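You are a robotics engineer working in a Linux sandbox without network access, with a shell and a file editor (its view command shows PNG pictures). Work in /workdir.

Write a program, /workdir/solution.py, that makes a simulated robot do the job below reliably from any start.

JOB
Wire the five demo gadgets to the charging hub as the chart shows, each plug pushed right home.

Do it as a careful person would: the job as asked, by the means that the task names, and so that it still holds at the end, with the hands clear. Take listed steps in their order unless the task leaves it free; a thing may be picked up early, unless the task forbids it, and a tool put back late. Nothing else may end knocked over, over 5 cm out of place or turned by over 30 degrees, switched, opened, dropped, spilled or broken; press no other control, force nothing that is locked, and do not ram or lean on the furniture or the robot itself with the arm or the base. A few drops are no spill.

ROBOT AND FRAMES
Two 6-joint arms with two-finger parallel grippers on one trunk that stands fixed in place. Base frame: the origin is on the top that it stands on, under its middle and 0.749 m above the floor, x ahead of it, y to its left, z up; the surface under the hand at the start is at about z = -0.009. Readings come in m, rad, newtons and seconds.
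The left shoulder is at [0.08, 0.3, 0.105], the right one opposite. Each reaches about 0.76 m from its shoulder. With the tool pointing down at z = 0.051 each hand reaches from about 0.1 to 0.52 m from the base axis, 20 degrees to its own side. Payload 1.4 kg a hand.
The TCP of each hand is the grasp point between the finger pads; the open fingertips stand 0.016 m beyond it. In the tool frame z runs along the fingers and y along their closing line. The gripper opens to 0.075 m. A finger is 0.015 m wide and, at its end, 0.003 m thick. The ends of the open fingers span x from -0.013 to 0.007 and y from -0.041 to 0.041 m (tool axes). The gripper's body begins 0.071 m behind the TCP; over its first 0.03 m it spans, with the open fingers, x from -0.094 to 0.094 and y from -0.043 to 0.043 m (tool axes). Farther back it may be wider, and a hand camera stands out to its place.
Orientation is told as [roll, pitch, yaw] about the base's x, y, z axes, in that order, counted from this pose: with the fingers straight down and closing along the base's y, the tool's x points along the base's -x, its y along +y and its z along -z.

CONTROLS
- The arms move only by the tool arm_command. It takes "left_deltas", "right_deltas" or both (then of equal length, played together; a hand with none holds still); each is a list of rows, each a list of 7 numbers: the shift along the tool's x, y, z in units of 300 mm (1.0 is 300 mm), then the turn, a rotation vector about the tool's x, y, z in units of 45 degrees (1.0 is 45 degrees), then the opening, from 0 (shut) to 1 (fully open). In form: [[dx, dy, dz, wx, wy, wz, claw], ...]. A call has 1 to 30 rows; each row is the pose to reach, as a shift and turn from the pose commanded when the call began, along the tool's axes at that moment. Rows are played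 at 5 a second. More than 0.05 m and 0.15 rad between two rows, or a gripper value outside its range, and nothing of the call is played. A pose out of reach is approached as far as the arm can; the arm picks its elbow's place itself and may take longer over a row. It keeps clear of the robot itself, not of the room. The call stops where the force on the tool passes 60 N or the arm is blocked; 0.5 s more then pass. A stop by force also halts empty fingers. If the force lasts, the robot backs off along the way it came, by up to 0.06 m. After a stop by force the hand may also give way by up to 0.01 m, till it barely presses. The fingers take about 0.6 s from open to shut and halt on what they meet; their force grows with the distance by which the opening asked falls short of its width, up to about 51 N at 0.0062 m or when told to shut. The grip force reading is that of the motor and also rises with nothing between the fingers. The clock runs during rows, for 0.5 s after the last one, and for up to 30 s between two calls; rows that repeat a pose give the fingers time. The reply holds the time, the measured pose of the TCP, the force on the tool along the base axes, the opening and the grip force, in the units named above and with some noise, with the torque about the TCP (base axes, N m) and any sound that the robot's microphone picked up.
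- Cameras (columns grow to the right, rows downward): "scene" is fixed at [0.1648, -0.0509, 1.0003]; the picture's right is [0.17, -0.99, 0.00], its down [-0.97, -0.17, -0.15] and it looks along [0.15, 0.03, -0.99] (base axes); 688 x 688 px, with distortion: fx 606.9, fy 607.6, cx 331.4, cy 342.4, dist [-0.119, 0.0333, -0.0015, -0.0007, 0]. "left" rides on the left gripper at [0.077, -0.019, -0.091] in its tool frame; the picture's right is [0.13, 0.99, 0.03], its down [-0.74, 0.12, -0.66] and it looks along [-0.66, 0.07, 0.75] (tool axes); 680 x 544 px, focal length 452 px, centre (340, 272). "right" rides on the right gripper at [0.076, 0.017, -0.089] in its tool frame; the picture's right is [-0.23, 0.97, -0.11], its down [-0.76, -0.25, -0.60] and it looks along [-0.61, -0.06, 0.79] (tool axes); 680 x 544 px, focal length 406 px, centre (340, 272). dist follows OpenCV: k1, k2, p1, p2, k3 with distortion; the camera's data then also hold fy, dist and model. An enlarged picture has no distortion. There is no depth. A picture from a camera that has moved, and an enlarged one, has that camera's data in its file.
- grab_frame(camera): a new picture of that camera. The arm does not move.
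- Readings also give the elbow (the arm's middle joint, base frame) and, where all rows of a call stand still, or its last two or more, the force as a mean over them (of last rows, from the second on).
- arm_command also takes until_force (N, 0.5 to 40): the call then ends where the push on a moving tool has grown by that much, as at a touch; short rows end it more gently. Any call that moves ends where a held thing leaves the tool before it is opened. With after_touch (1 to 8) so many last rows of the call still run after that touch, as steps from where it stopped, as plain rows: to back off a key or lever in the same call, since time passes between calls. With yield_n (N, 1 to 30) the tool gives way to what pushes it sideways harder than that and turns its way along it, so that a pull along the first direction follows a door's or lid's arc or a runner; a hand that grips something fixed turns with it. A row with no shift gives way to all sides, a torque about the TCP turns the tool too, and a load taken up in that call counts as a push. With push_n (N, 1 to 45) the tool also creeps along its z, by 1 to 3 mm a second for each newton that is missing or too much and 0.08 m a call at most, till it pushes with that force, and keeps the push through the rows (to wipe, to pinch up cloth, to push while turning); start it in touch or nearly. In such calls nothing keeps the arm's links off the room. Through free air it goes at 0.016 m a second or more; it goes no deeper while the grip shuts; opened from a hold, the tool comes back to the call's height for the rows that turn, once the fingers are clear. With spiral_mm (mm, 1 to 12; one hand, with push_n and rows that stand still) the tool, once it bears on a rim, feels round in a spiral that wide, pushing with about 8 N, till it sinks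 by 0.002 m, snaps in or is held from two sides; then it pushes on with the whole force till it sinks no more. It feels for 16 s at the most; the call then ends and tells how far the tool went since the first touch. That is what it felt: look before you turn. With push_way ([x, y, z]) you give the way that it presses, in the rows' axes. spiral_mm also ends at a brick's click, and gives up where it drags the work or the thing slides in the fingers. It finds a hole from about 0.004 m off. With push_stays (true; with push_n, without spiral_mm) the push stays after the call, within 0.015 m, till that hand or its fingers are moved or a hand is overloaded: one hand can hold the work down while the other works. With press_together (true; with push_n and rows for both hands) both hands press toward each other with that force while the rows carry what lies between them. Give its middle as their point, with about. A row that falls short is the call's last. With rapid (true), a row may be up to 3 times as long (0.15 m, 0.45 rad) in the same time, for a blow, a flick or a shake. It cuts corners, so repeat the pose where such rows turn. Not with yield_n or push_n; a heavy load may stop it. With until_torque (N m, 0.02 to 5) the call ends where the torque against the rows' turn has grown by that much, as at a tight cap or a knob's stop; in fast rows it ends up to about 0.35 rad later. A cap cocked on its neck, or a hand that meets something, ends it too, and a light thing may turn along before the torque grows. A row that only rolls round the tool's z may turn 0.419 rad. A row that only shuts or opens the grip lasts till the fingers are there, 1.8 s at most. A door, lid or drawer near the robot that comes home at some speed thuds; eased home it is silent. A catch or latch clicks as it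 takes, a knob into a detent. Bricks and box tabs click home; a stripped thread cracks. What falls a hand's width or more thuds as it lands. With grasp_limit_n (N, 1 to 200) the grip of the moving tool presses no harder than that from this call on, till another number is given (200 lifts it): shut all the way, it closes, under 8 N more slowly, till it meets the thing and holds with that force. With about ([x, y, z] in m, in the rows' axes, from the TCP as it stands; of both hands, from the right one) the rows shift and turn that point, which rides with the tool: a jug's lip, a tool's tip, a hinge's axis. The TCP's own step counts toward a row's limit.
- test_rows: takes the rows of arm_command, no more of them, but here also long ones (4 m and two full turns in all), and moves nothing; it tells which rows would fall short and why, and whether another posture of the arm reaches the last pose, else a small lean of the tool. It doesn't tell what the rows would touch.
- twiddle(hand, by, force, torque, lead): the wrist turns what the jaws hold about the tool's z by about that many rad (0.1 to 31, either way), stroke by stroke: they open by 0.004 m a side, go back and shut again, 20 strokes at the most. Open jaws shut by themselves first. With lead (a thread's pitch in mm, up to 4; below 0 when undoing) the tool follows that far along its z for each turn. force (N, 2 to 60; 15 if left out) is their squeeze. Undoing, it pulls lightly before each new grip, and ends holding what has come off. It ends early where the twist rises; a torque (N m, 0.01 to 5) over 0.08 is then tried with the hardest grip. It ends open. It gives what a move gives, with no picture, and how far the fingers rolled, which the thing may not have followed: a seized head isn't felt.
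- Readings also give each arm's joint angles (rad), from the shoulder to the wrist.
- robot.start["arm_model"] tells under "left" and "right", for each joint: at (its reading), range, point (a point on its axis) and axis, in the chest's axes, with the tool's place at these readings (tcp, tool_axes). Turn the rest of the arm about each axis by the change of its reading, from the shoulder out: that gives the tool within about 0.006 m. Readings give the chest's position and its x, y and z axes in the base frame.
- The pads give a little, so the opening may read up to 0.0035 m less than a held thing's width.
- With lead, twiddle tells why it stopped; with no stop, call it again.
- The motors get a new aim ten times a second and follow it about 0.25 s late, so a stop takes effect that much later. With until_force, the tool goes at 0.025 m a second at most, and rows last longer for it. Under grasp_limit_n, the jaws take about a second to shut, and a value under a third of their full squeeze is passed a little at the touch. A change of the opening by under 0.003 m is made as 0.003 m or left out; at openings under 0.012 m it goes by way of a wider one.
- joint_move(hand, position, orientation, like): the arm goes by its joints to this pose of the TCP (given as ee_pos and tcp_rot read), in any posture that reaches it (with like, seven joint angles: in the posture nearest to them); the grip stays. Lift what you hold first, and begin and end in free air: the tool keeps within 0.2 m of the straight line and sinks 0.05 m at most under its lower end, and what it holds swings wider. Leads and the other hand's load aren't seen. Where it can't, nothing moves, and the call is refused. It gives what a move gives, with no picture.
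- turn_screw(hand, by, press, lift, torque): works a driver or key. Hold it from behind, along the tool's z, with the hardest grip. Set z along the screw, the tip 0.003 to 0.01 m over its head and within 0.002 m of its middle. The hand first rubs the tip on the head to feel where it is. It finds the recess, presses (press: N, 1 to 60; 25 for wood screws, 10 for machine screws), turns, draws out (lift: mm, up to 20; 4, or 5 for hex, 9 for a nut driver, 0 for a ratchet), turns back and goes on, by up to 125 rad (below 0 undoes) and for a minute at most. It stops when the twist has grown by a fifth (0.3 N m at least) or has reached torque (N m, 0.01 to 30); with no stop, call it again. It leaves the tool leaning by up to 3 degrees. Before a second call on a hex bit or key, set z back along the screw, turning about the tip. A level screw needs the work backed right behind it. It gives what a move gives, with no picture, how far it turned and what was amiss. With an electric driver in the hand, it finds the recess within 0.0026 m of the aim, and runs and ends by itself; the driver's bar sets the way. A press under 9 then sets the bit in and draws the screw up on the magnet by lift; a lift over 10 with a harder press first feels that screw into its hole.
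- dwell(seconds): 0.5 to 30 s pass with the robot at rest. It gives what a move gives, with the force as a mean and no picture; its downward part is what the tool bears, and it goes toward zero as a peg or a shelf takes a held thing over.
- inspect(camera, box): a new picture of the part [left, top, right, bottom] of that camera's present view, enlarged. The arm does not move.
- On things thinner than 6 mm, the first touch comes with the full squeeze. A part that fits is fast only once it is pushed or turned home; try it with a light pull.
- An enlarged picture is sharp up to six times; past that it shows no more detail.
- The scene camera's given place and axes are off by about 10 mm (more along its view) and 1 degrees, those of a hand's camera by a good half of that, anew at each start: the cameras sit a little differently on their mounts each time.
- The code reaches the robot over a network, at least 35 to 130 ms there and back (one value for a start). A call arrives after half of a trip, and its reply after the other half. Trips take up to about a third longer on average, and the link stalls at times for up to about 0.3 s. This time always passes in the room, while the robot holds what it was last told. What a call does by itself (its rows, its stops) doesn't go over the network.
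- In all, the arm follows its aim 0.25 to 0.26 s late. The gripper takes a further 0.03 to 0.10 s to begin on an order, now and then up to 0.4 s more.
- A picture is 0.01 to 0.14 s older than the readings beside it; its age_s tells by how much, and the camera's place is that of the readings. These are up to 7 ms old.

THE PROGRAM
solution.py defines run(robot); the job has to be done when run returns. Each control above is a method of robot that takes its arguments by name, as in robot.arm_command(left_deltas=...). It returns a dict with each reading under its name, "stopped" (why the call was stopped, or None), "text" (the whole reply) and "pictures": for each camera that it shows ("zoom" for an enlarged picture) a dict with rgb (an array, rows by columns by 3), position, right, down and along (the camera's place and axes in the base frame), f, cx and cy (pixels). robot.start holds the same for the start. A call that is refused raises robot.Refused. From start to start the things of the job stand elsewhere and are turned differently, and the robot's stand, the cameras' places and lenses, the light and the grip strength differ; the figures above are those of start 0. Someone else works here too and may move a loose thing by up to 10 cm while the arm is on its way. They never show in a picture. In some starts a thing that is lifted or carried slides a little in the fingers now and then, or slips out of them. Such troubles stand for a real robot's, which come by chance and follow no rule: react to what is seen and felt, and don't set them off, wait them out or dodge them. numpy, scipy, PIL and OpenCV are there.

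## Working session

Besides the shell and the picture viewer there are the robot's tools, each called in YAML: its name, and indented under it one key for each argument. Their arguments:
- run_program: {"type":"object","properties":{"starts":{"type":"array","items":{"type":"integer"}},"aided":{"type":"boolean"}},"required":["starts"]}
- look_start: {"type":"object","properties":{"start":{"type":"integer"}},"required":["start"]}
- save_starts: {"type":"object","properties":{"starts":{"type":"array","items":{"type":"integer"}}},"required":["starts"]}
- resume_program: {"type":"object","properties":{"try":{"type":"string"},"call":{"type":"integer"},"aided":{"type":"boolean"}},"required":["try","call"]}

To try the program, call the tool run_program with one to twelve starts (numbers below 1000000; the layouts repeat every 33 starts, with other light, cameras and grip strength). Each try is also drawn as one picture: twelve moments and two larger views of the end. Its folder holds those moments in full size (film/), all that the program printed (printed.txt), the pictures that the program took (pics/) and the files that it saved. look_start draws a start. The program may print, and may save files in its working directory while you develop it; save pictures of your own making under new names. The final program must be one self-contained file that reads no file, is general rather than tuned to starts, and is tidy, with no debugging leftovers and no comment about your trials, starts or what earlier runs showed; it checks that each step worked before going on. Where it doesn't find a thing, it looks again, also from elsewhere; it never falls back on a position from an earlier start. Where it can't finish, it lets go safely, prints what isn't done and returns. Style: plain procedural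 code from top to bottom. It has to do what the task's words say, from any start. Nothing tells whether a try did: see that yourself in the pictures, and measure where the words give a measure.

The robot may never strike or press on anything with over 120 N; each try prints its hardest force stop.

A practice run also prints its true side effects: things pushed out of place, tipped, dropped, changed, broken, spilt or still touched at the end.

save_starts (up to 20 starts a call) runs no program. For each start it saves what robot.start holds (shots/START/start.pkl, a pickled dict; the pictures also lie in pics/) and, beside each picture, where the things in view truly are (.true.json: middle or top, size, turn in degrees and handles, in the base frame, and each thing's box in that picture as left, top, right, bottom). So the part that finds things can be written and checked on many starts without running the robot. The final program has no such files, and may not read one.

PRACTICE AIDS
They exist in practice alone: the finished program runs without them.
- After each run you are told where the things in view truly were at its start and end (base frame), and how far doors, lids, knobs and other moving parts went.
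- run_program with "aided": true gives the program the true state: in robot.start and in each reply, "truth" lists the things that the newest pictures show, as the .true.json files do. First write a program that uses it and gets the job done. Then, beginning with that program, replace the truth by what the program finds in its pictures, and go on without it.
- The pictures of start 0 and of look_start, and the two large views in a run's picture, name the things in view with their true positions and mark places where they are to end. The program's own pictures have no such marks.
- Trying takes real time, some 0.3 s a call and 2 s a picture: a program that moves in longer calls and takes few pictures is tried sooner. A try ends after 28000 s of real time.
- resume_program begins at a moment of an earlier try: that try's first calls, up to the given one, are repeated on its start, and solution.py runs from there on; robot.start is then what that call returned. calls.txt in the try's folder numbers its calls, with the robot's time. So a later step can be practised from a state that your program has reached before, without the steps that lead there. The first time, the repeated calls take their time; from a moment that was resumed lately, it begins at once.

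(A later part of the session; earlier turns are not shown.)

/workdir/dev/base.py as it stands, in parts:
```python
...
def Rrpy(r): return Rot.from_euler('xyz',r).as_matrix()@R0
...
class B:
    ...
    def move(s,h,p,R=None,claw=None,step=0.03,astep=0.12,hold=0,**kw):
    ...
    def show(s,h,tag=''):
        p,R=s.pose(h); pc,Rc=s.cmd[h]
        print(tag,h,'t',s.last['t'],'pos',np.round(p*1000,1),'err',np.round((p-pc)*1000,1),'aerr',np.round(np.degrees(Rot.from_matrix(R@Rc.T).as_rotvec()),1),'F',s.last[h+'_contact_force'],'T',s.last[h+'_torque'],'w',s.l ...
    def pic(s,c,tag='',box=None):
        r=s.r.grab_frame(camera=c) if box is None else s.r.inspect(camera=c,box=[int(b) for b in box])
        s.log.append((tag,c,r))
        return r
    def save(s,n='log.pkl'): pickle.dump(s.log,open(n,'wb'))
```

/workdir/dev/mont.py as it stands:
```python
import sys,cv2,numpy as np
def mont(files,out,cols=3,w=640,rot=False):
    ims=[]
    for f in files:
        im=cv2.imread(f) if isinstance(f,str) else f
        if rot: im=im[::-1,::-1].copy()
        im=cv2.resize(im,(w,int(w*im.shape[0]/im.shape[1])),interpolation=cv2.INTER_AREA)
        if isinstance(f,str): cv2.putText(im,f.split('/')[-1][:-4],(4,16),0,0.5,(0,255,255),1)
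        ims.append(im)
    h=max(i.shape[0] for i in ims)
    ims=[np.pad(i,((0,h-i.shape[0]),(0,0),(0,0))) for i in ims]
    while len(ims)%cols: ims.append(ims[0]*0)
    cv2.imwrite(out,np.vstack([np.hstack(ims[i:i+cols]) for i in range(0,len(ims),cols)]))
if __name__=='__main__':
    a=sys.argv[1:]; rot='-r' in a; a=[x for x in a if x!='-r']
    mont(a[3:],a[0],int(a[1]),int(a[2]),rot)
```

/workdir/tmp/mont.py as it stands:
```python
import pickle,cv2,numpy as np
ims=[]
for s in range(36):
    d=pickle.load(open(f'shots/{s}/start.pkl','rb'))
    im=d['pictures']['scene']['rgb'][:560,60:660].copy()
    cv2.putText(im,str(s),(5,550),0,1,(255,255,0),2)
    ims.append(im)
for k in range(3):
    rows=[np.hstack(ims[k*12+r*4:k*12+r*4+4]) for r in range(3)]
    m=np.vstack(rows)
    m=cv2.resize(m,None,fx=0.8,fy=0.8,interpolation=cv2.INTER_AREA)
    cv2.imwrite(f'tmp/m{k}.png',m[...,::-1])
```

View /workdir/tmp/a.png

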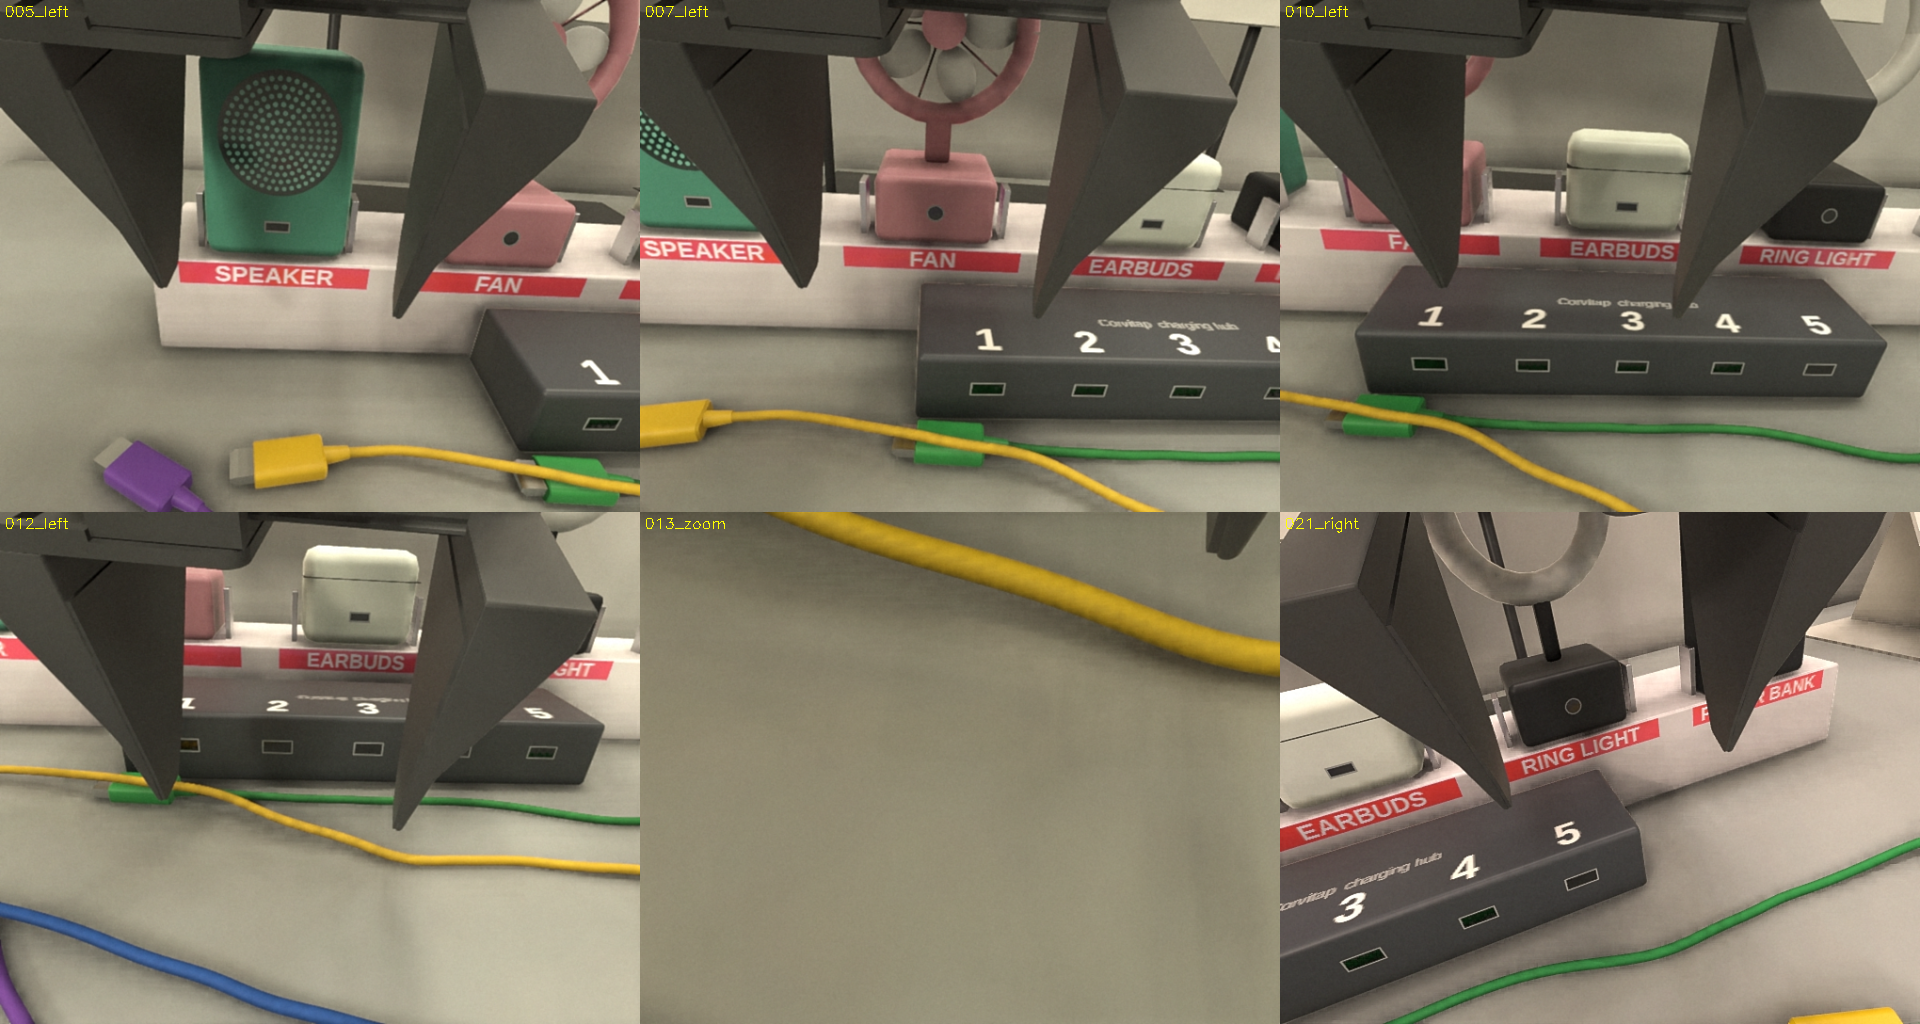

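View /workdir/tmp/b.png

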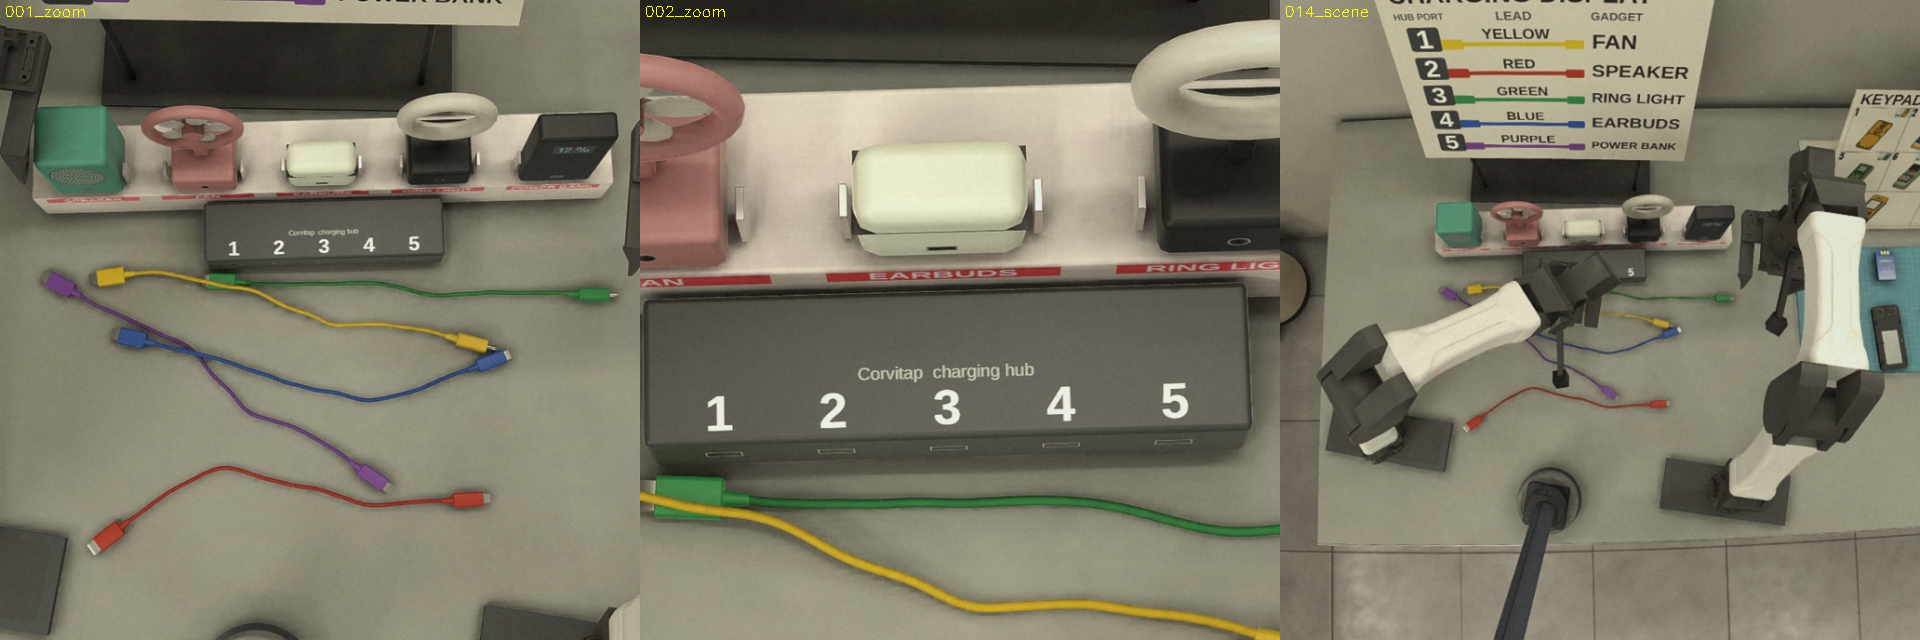

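View /workdir/runs/004_start0/film.png

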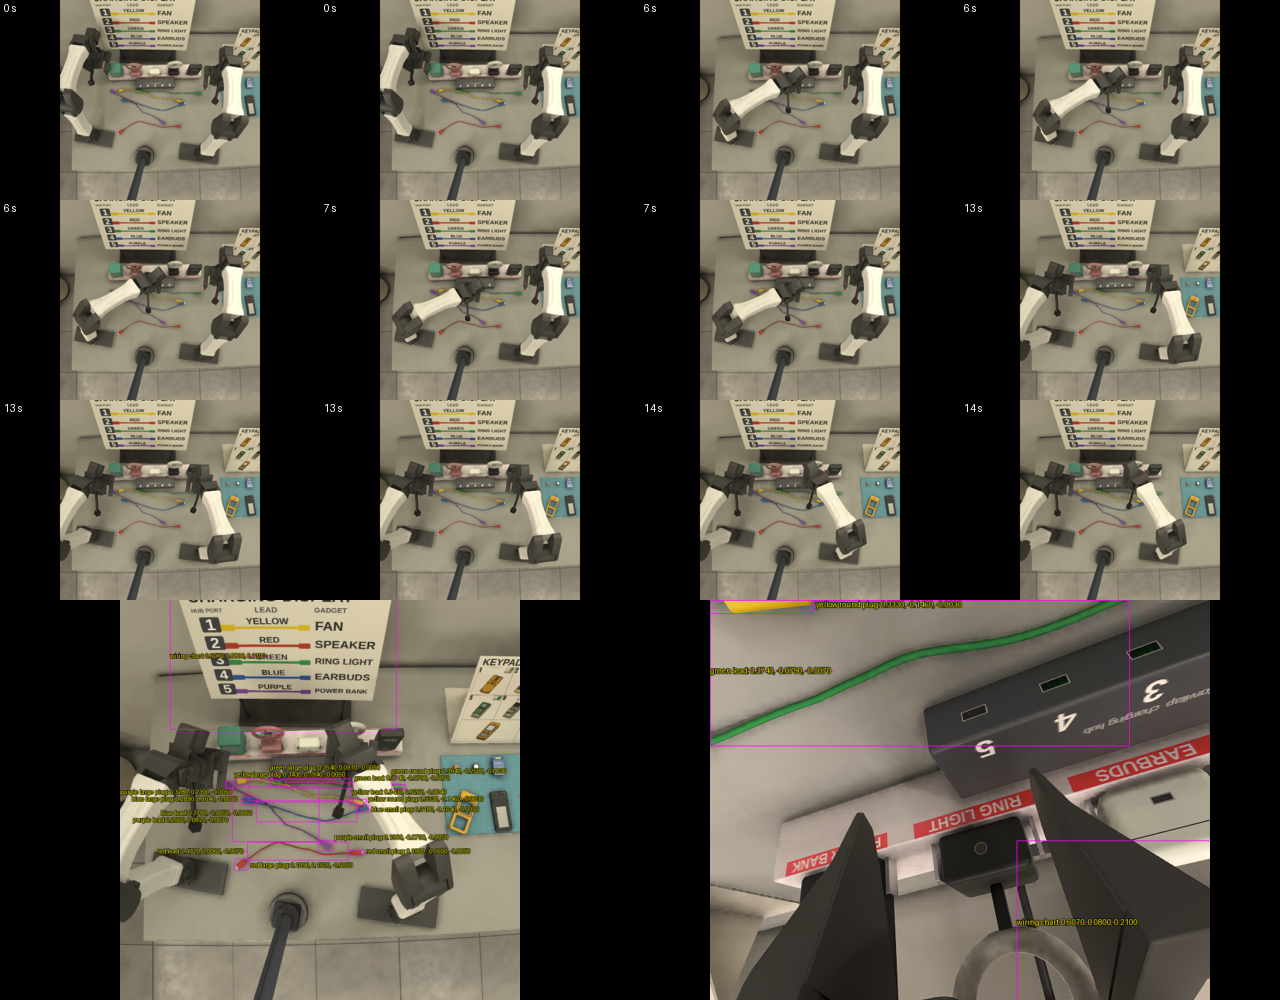

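```bash
cd /workdir; cat > dev/kin.py <<'E'
def arm_geometry(model, chest):
    pt=np.array(model['point'])+chest; ax=np.array(model['axis']); R=np.array(model['tool_axes']).T
    tcp=np.array(model['tcp'])+chest
    wrist=pt[6]+ax[6]*((pt[5]-pt[6])@ax[6])
    g=dict(base=pt[0],shoulder=(np.linalg.norm((pt[1]-pt[0])[:2]),pt[1,2]),upper=np.linalg.norm(pt[3]-pt[1]),fore=np.linalg.norm(pt[4]-pt[3]),
           link=np.linalg.norm(wrist-pt[4]),wrist=R.T@(wrist-tcp),range=np.array(model['range']),zero=np.zeros(7),
           sign=np.array([np.sign(ax[0,2]),-1,0,-1,-1,np.sign(ax[5,0]),np.sign(ax[6,2])]))
    g['zero']=np.array(model['at'])-joint_angles(g,tcp,R)
    return g
def joint_angles(g,p,R):
    w=p+R@g['wrist']-[*g['base'][:2],0]
    yaw=np.arctan2(w[1],w[0]); c,s=np.cos(yaw),np.sin(yaw)
    L=np.array([[c,s,0],[-s,c,0],[0,0,1]])@R
    side=np.arcsin(np.clip(L[1,2],-1,1)); dip=np.arctan2(L[2,2],L[0,2])
    r=np.hypot(w[0],w[1])-g['link']*np.cos(dip)-g['shoulder'][0]; z=w[2]-g['link']*np.sin(dip)-g['shoulder'][1]
    a,b=g['upper'],g['fore']; k=(r*r+z*z-a*a-b*b)/(2*a*b)
    if abs(k)>1: return None
    bend=-np.arccos(k); lift=np.arctan2(z,r)-np.arctan2(b*np.sin(bend),a+b*np.cos(bend))
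    ahead=np.array([-np.sin(dip),0,np.cos(dip)])
    roll=np.arctan2(np.cross(ahead,-L[:,0])@-L[:,2],ahead@-L[:,0])
    return g['zero']+g['sign']*np.array([yaw,lift,0,bend,dip-lift-bend,side,roll])
def margin(g,p,R):
    q=joint_angles(g,np.array(p),R)
    if q is None: return -9
    m=np.minimum(q-g['range'][:,0],g['range'][:,1]-q); m[2]=9
    m[3]=min(m[3],q[3]-g['zero'][3]-0.3)
    return m.min()
E
cat > tmp/k.py <<'E'
exec(open('dev/base.py').read()); exec(open('dev/kin.py').read())
d=pickle.load(open('shots/0/start.pkl','rb'))
G={h:arm_geometry(d['arm_model'][h],np.array(d['chest position'])) for h in('left','right')}
print(G['left'])
print(joint_angles(G['left'],np.array([0.3, 0.2503, 0.1209]),Rrpy([-0.006, -0.289, -0.004])).round(3),[0.204, -0.204, 0.0, 2.014, 1.045, 1.621, 0.192])
for tilt in (0,15,25,35):
  for z in (0.01,0.08):
    print('tilt',tilt,'z',z,'left arm, heading 0: margin; cols y=.35...-.35')
    for x in np.arange(0.5,0.09,-0.05):
        print('%.2f'%x,' '.join('%5.2f'%m if (m:=margin(G['left'],[x,y,z],Rrpy([0,-np.radians(tilt),0])))>-9 else '   - ' for y in np.arange(.35,-.36,-.05)))
E
python3 tmp/k.py
```

```text
{'base': array([0.0601, 0.2999, 0.0642]), 'shoulder': (np.float64(0.020000999975001255), np.float64(0.1051)), 'upper': np.float64(0.2640648973263959), 'fore': np.float64(0.2521665719321258), 'link': np.float64(0.07400164401408345), 'wrist': array([-4.39271280e-02, -7.16669752e-05, -1.66282351e-01]), 'range': array([[-2.58309,  3.01942],
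       [-1.53589,  2.05949],
       [ 0.     ,  0.     ],
       [ 0.03491,  3.05433],
       [-1.53589,  1.53589],
       [ 0.03491,  3.10669],
       [-2.05949,  2.05949]]), 'zero': array([-1.47547042e-04,  1.57070101e+00,  0.00000000e+00,  2.40090907e-01,
       -2.40001634e-01,  1.57074668e+00, -1.66978828e-04]), 'sign': array([-1., -1.,  0., -1., -1.,  1.,  1.])}
[ 0.204 -0.203  0.     2.014  1.047  1.622  0.192] [0.204, -0.204, 0.0, 2.014, 1.045, 1.621, 0.192]
tilt 0 z 0.01 left arm, heading 0: margin; cols y=.35...-.35
0.50  0.24  0.25  0.24  0.20  0.06    -     -     -     -     -     -     -     -     -     - 
0.45  0.43  0.44  0.43  0.40  0.36  0.28  0.15    -     -     -     -     -     -     -     - 
0.40  0.55  0.55  0.55  0.53  0.49  0.44  0.36  0.24    -     -     -     -     -     -     - 
0.35  0.63  0.63  0.63  0.61  0.59  0.54  0.48  0.39  0.25    -     -     -     -     -     - 
0.30  0.68  0.68  0.68  0.67  0.65  0.62  0.57  0.49  0.39  0.22    -     -     -     -     - 
0.25  0.70  0.70  0.70  0.69  0.69  0.66  0.62  0.56  0.47  0.34  0.05    -     -     -     - 
0.20  0.57  0.55  0.57  0.63  0.70  0.69  0.66  0.61  0.53  0.42  0.24    -     -     -     - 
0.15  0.43  0.40  0.43  0.50  0.60  0.70  0.68  0.64  0.57  0.47  0.32    -     -     -     - 
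0.10  0.32  0.30  0.32  0.39  0.51  0.66  0.69  0.66  0.60  0.50  0.36  0.05    -     -     - 
tilt 0 z 0.08 left arm, heading 0: margin; cols y=.35...-.35
0.50 -0.12 -0.09 -0.12    -     -     -     -     -     -     -     -     -     -     -     - 
0.45  0.17  0.18  0.17  0.14  0.08 -0.03    -     -     -     -     -     -     -     -     - 
0.40  0.29  0.30  0.29  0.27  0.24  0.18  0.09 -0.14    -     -     -     -     -     -     - 
0.35  0.36  0.37  0.36  0.35  0.33  0.29  0.23  0.13 -0.09    -     -     -     -     -     - 
0.30  0.40  0.40  0.40  0.39  0.38  0.35  0.31  0.24  0.12    -     -     -     -     -     - 
0.25  0.39  0.39  0.39  0.40  0.40  0.39  0.36  0.30  0.22  0.06    -     -     -     -     - 
0.20  0.35  0.34  0.35  0.37  0.39  0.40  0.39  0.35  0.28  0.16 -0.12    -     -     -     - 
0.15  0.27  0.24  0.27  0.32  0.36  0.39  0.40  0.37  0.31  0.21  0.03    -     -     -     - 
0.10  0.14  0.09  0.14  0.24  0.32  0.38  0.40  0.39  0.34  0.25  0.09    -     -     -     - 
tilt 15 z 0.01 left arm, heading 0: margin; cols y=.35...-.35
0.50  0.72  0.73  0.72  0.69  0.64  0.56  0.32    -     -     -     -     -     -     -     - 
0.45  0.82  0.83  0.82  0.80  0.76  0.69  0.61  0.46 -0.02    -     -     -     -     -     - 
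0.40  0.89  0.90  0.89  0.87  0.83  0.78  0.71  0.61  0.47 -0.12    -     -     -     -     - 
0.35  0.89  0.87  0.89  0.91  0.88  0.83  0.77  0.68  0.57  0.39    -     -     -     -     - 
0.30  0.70  0.68  0.70  0.76  0.85  0.86  0.80  0.73  0.63  0.49  0.15    -     -     -     - 
0.25  0.54  0.51  0.54  0.60  0.70  0.84  0.81  0.74  0.65  0.53  0.35    -     -     -     - 
0.20  0.40  0.38  0.40  0.47  0.58  0.73  0.80  0.74  0.66  0.55  0.39 -0.27    -     -     - 
0.15  0.31  0.29  0.31  0.39  0.50  0.65  0.76  0.72  0.65  0.55  0.41  0.07    -     -     - 
0.10  0.27  0.25  0.27  0.34  0.46  0.62  0.65  0.62  0.60  0.53  0.39  0.15    -     -     - 
tilt 15 z 0.08 left arm, heading 0: margin; cols y=.35...-.35
0.50  0.46  0.47  0.46  0.43  0.37  0.26    -     -     -     -     -     -     -     -     - 
0.45  0.56  0.57  0.56  0.54  0.50  0.44  0.34  0.10    -     -     -     -     -     -     - 
0.40  0.62  0.63  0.62  0.60  0.57  0.52  0.45  0.35  0.13    -     -     -     -     -     - 
0.35  0.64  0.65  0.64  0.63  0.61  0.57  0.51  0.43  0.30 -0.04    -     -     -     -     - 
0.30  0.63  0.63  0.63  0.62  0.61  0.58  0.53  0.47  0.37  0.21    -     -     -     -     - 
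0.25  0.57  0.57  0.57  0.58  0.58  0.56  0.53  0.48  0.40  0.27 -0.00    -     -     -     - 
0.20  0.47  0.46  0.47  0.49  0.51  0.52  0.51  0.47  0.40  0.29  0.11    -     -     -     - 
0.15  0.31  0.29  0.31  0.37  0.43  0.46  0.47  0.44  0.39  0.29  0.13    -     -     -     - 
0.10  0.12  0.08  0.12  0.23  0.33  0.39  0.42  0.40  0.36  0.27  0.12    -     -     -     - 
tilt 25 z 0.01 left arm, heading 0: margin; cols y=.35...-.35
0.50  1.01  1.02  1.01  0.98  0.93  0.86  0.68  0.42 -0.13    -     -     -     -     -     - 
0.45  1.08  1.09  1.08  1.06  1.01  0.95  0.87  0.75  0.45    -     -     -     -     -     - 
0.40  0.90  0.88  0.90  0.96  1.05  1.01  0.93  0.83  0.70  0.37    -     -     -     -     - 
0.35  0.71  0.69  0.71  0.77  0.86  0.99  0.96  0.87  0.75  0.61  0.13    -     -     -     - 
0.30  0.54  0.52  0.54  0.60  0.71  0.84  0.96  0.88  0.77  0.64  0.40    -     -     -     - 
0.25  0.40  0.37  0.40  0.47  0.58  0.73  0.90  0.86  0.76  0.64  0.48 -0.23    -     -     - 
0.20  0.30  0.27  0.30  0.37  0.49  0.64  0.82  0.81  0.73  0.62  0.47  0.09    -     -     - 
0.15  0.25  0.23  0.25  0.33  0.45  0.60  0.75  0.70  0.67  0.58  0.44  0.17    -     -     - 
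0.10  0.24  0.04  0.24  0.33  0.45  0.54  0.53  0.52  0.52  0.51  0.39  0.16    -     -     - 
tilt 25 z 0.08 left arm, heading 0: margin; cols y=.35...-.35
0.50  0.75  0.76  0.75  0.72  0.68  0.61  0.43  0.05    -     -     -     -     -     -     - 
0.45  0.82  0.82  0.82  0.79  0.75  0.70  0.61  0.50  0.10    -     -     -     -     -     - 
0.40  0.85  0.85  0.85  0.83  0.79  0.74  0.67  0.58  0.44 -0.07    -     -     -     -     - 
0.35  0.84  0.84  0.84  0.82  0.79  0.75  0.69  0.61  0.50  0.33    -     -     -     -     - 
0.30  0.76  0.74  0.76  0.78  0.76  0.73  0.68  0.61  0.52  0.38  0.00    -     -     -     - 
0.25  0.65  0.63  0.65  0.69  0.69  0.67  0.64  0.59  0.51  0.39  0.19    -     -     -     - 
0.20  0.53  0.52  0.53  0.55  0.58  0.59  0.58  0.54  0.47  0.37  0.20    -     -     -     - 
0.15  0.32  0.31  0.32  0.37  0.44  0.48  0.49  0.47  0.42  0.33  0.17    -     -     -     - 
0.10  0.01  0.07  0.01  0.17  0.29  0.37  0.40  0.40  0.35  0.27  0.12    -     -     -     - 
tilt 35 z 0.01 left arm, heading 0: margin; cols y=.35...-.35
0.50  1.14  1.12  1.14  1.19  1.22  1.11  0.95  0.74  0.44    -     -     -     -     -     - 
0.45  0.91  0.90  0.91  0.97  1.06  1.18  1.12  0.98  0.73  0.37    -     -     -     -     - 
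0.40  0.71  0.69  0.71  0.77  0.86  0.99  1.14  1.05  0.93  0.63  0.15    -     -     -     - 
0.35  0.53  0.51  0.53  0.60  0.70  0.83  1.00  1.06  0.94  0.79  0.42    -     -     -     - 
0.30  0.38  0.36  0.38  0.45  0.56  0.71  0.88  1.02  0.92  0.79  0.58 -0.09    -     -     - 
0.25  0.26  0.24  0.26  0.34  0.46  0.62  0.80  0.97  0.87  0.75  0.59  0.15    -     -     - 
0.20  0.20  0.17  0.20  0.28  0.41  0.57  0.75  0.81  0.76  0.68  0.54  0.23    -     -     - 
0.15  0.21  0.06  0.21  0.28  0.41  0.57  0.64  0.61  0.59  0.58  0.46  0.23    -     -     - 
0.10  0.04 -1.08  0.04  0.26  0.33  0.37  0.39  0.41  0.42  0.43  0.37  0.13    -     -     - 
tilt 35 z 0.08 left arm, heading 0: margin; cols y=.35...-.35
0.50  1.04  1.04  1.04  1.01  0.97  0.90  0.76  0.52  0.11    -     -     -     -     -     - 
0.45  1.07  1.07  1.07  1.05  1.01  0.95  0.87  0.77  0.51 -0.02    -     -     -     -     - 
0.40  0.90  0.88  0.90  0.95  1.02  0.96  0.89  0.80  0.68  0.39    -     -     -     -     - 
0.35  0.74  0.72  0.74  0.80  0.89  0.94  0.88  0.80  0.69  0.54  0.08    -     -     -     - 
0.30  0.61  0.59  0.61  0.67  0.77  0.88  0.83  0.76  0.66  0.53  0.31    -     -     -     - 
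0.25  0.52  0.50  0.52  0.59  0.69  0.78  0.75  0.69  0.61  0.50  0.32    -     -     -     - 
0.20  0.48  0.46  0.48  0.55  0.63  0.65  0.64  0.60  0.53  0.43  0.28    -     -     -     - 
0.15  0.26  0.26  0.26  0.34  0.43  0.48  0.50  0.48  0.43  0.35  0.20    -     -     -     - 
0.10 -0.18 -1.08 -0.18  0.07  0.23  0.32  0.36  0.36  0.33  0.25  0.10    -     -     -     - 
```

```bash
cd /workdir; cat > dev/e2.py <<'E'
def run(robot):
    b=B(robot)
    b.move('left',[0.30,0.25,0.12],Rrpy([0,-0.3,0]),claw=0.4)
    b.move('left',[0.25,0.07,0.05],Rrpy([0,0,0])); b.show('left')
    b.pic('left')
    b.move('right',[0.28,-0.25,0.12],Rrpy([0,-0.3,0]))
    b.move('right',[0.23,-0.10,0.06],Rrpy([0,-0.75,1.57])); b.show('right')
    b.pic('right')
    b.pic('right','',[240,150,440,310])
    b.pic('scene','',[120,220,420,520])
    b.move('left',[0.25,0.07,0.05],claw=0.0,hold=3); b.show('left')
    b.pic('left')
    b.move('left',[0.25,0.07,0.05],claw=0.2,hold=3); b.show('left')
    b.pic('left')
    b.move('left',[0.25,0.07,0.03],Rrpy([0,0,-1.57]),claw=0.2); b.show('left')
    b.pic('right')
    b.pic('scene','',[120,220,420,520])
    b.move('left',[0.25,0.09,0.02],Rrpy([0,-0.4,0]),claw=0.2); b.show('left')
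    b.pic('right')
    b.save()
E
cat dev/base.py dev/e2.py > solution.py
```

```text
(no output)
```

run_program:
  starts: [0]
  aided: true

```text
start 0: the program ran to its end; ended at 19 s after 17 calls; force stops 0; side effects: none; picture: runs/005_start0/film.png
truly, at the start (base frame, m): yellow lead middle [0.343, 0.026, -0.004]; yellow large plug middle [0.343, 0.194, -0.005], turned 17.0 degrees; yellow round plug middle [0.333, -0.146, -0.003], turned 174.0 degrees; red lead middle [0.172, 0.006, -0.007]; red large plug middle [0.109, 0.152, -0.005], turned 47.0 degrees; red small plug middle [0.19, -0.16, -0.005], turned -168.0 degrees; green lead middle [0.374, -0.079, -0.007]; green large plug middle [0.354, 0.091, -0.005], turned 7.0 degrees; green round plug middle [0.394, -0.25, -0.003], turned -173.0 degrees; blue lead middle [0.279, -0.005, -0.006]; blue large plug middle [0.289, 0.164, -0.005], turned -5.0 degrees; blue small plug middle [0.318, -0.164, -0.005], turned -151.0 degrees; purple lead middle [0.266, 0.082, -0.007]; purple large plug middle [0.328, 0.239, -0.005], turned -20.0 degrees; purple small plug middle [0.198, -0.073, -0.005], turned 154.0 degrees; camera module middle [0.477, -0.416, 0.006], turned -80.0 degrees
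truly, at the end (base frame, m): yellow lead middle [0.343, 0.026, -0.004]; yellow large plug middle [0.343, 0.194, -0.005], turned 17.0 degrees; yellow round plug middle [0.333, -0.146, -0.003], turned 174.0 degrees; red lead middle [0.172, 0.006, -0.007]; red large plug middle [0.109, 0.152, -0.005], turned 47.0 degrees; red small plug middle [0.19, -0.16, -0.005], turned -168.0 degrees; green lead middle [0.374, -0.079, -0.007]; green large plug middle [0.354, 0.091, -0.005], turned 7.0 degrees; green round plug middle [0.394, -0.25, -0.003], turned -173.0 degrees; blue lead middle [0.279, -0.005, -0.006]; blue large plug middle [0.289, 0.164, -0.005], turned -5.0 degrees; purple lead middle [0.266, 0.082, -0.007]; purple large plug middle [0.328, 0.239, -0.005], turned -20.0 degrees; purple small plug middle [0.198, -0.073, -0.005], turned 154.0 degrees; front cover middle [0.349, -0.452, 0.001], turned -104.0 degrees; wiring chart middle [0.607, 0.08, 0.21], turned -82.0 degrees
 left t 3.4 pos [249.5  72.   50.3] err [-0.5  2.   0.3] aerr [ 0.1 -0.6  0. ] F [-0.3, 1.7, 0.6] T [0.01, -0.02, -0.04] w 0.0306 0.0 stop None
 right t 8.5 pos [ 231.9 -100.9   63.2] err [ 1.9 -0.9  3.2] aerr [-0.1 -0.3 -0.7] F [-0.7, -0.3, 1.4] T [-0.07, 0.06, -0.08] w 0.075 0.1 stop None
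 left t 10.4 pos [249.7  72.1  49.4] err [-0.3  2.1 -0.6] aerr [ 0.2 -0.4 -0.1] F [-0.5, 1.3, 0.3] T [0.06, -0.02, -0.02] w 0.0 35.0 stop None
 left t 12.2 pos [250.2  71.3  49.5] err [ 0.2  1.3 -0.5] aerr [ 0.3 -0.4 -0.1] F [-1.8, 0.8, -0.8] T [0.01, -0.02, -0.02] w 0.015 0.1 stop None
 left t 15.7 pos [251.1  70.3  29. ] err [ 1.1  0.3 -1. ] aerr [0.4 0.4 0.6] F [1.4, -0.6, -1.2] T [0.02, -0.01, 0.01] w 0.015 0.0 stop None
 left t 19.3 pos [250.   89.3  19.1] err [ 0.  -0.7 -0.9] aerr [ 0.3  0.4 -0.1] F [0.7, -0.3, -1.0] T [-0.02, 0.0, -0.04] w 0.015 0.0 stop None
```

```bash
cd /workdir; P=$(ls -d runs/* | tail -1)/pics; python3 dev/mont.py tmp/a.png 3 640 -r $(ls $P/*.png | tail -n +4)
```

```text
(no output)
```

View /workdir/tmp/a.png

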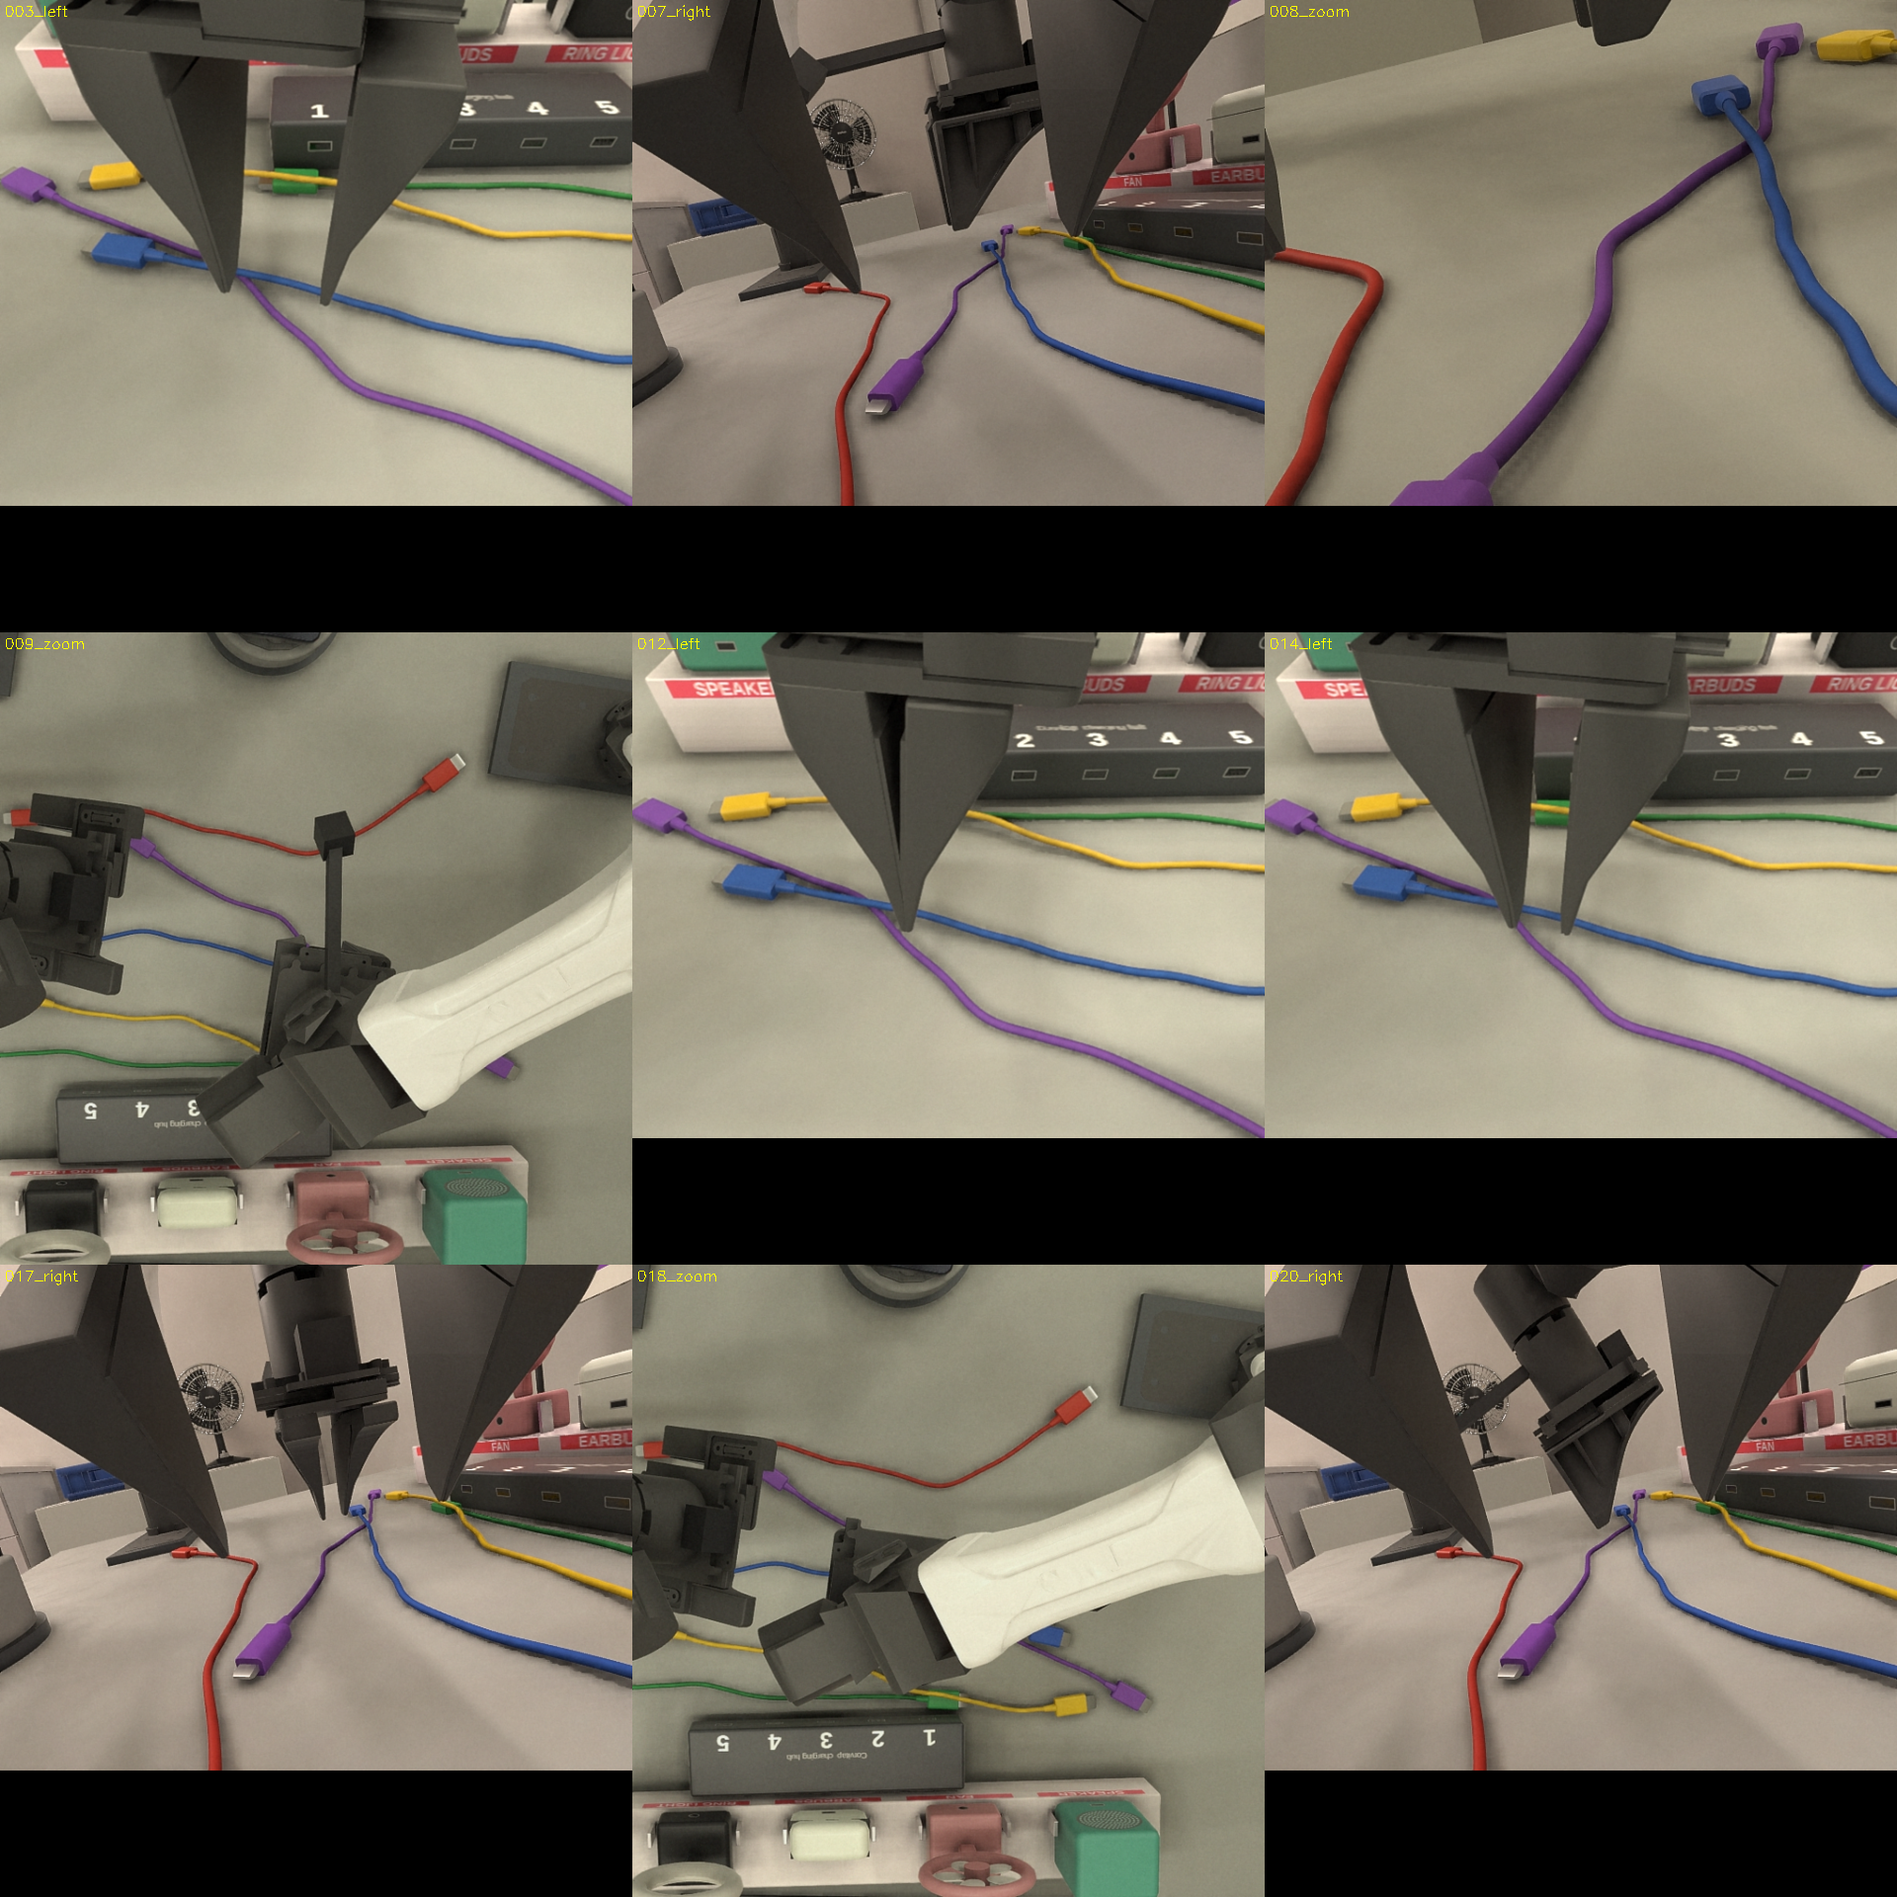

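```bash
cd /workdir; cat > tmp/c.py <<'E'
exec(open('dev/base.py').read())
np.set_printoptions(suppress=True,precision=3,linewidth=200)
A={'left':[],'right':[]}
for s in range(40):
    d=pickle.load(open(f'shots/{s}/start.pkl','rb'))
    for h in A:
        p=np.array(d[h+'_ee_pos']);R=Rrpy(d[h+'_tcp_rot']);c=d['pictures'][h]
        v=p+R@[0,0,.016]-c['position']; 
        A[h].append([*(R.T@(c['position']-p)),*(R.T@c['along']),*(R.T@c['right']),c['cx']+c['f']*(v@c['right'])/(v@c['along']),c['cy']+c['f']*(v@c['down'])/(v@c['along'])])
for h in A:
    a=np.array(A[h]); print(h);print(a.min(0));print(a.mean(0));print(a.max(0))
def proj(c,p):
    v=np.array(p)-c['position']; return np.array([c['cx']+c['f']*(v@c['right'])/(v@c['along']),c['cy']+c['f']*(v@c['down'])/(v@c['along'])]),v@c['along']
for run in ('004','005'):
  for tag,cn,r in pickle.load(open(f'runs/{run}_start0/log.pkl','rb')):
    k,c=list(r['pictures'].items())[0]
    if cn=='scene' and k!='zoom': continue
    out=[]
    for t in r['truth']:
        if 'plug' in t['name'] and 'box' in t:
            b=t['box']
            if isinstance(b,dict): print(b); continue
            if min(b)<=1 or b[2]>=678 or b[3]>=c['rgb'].shape[0]-2: continue
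            uv,z=proj(c,t['centre']); e=(np.array([b[0]+b[2],b[1]+b[3]])/2-uv)/c['f']*z*1000
            out.append('(%.0f,%.0f @%.2f)'%(*e,z))
    print(cn,k,' '.join(out))
print(r['truth'][:2])
E
python3 tmp/c.py
```

```text
left
[  0.071  -0.024  -0.095  -0.711   0.063   0.694   0.116   0.95   -0.107 290.205 192.492]
[  0.079  -0.017  -0.092  -0.644   0.145   0.748   0.214   0.974  -0.005 338.331 235.75 ]
[  0.085  -0.011  -0.088  -0.571   0.205   0.807   0.311   0.992   0.12  390.477 282.618]
right
[  0.073   0.009  -0.095  -0.704  -0.193   0.702  -0.292   0.957  -0.107 297.014 198.324]
[  0.079   0.016  -0.092  -0.644  -0.122   0.753  -0.196   0.978  -0.009 337.572 240.665]
[  0.085   0.022  -0.089  -0.576  -0.058   0.804  -0.109   0.993   0.094 383.391 281.328]
scene zoom 
scene zoom 
left left 
left left 
left left 
left left 
left zoom 
right right 
right right 
left left 
right right 
right zoom 
scene zoom 
left left 
left left 
right right 
scene zoom 
right right 
[{'name': 'yellow lead', 'centre': [0.343, 0.026, -0.004], 'corners': [[0.335, -0.123, -0.003], [0.335, -0.123, -0.003], [0.349, 0.174, -0.004], [0.349, 0.174, -0.004]], 'top_z': 0.001}, {'name': 'yellow large plug', 'centre': [0.343, 0.194, -0.005], 'size': [0.015, 0.008, 0.043], 'yaw': 17.0, 'tilt': 87, 'foot_top_z': [-0.009, 0.0]}]
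```

```bash
cd /workdir; cat > tmp/c2.py <<'E'
exec(open('dev/base.py').read())
import sys; sys.path.insert(0,'dev'); from mont import mont
def proj(c,p):
    v=np.array(p)-c['position']; return np.array([c['cx']+c['f']*(v@c['right'])/(v@c['along']),c['cy']+c['f']*(v@c['down'])/(v@c['along'])]),v@c['along']
ims=[]
for run,idx in (('004',(0,2,4)),('005',(0,1,3))):
  L=pickle.load(open(f'runs/{run}_start0/log.pkl','rb'))
  for i in idx:
    tag,cn,r=L[i]
    k,c=list(r['pictures'].items())[0]
    im=c['rgb'][...,::-1].copy()
    for t in r['truth']:
        if 'plug' in t['name']:
            a=np.radians(t['yaw']+90); d=np.array([np.cos(a),np.sin(a),0])*t['size'][2]/2
            u0,z=proj(c,t['centre']-d);u1,_=proj(c,t['centre']+d)
            if z>0.03: cv2.arrowedLine(im,tuple(u0.astype(int)),tuple(u1.astype(int)),(255,255,0),1)
    ims.append(im[:544] if cn=='scene' else im[::-1,::-1].copy())
mont(ims,'tmp/a.png',3,600)
E
python3 tmp/c2.py
```

```text
(no output)
```

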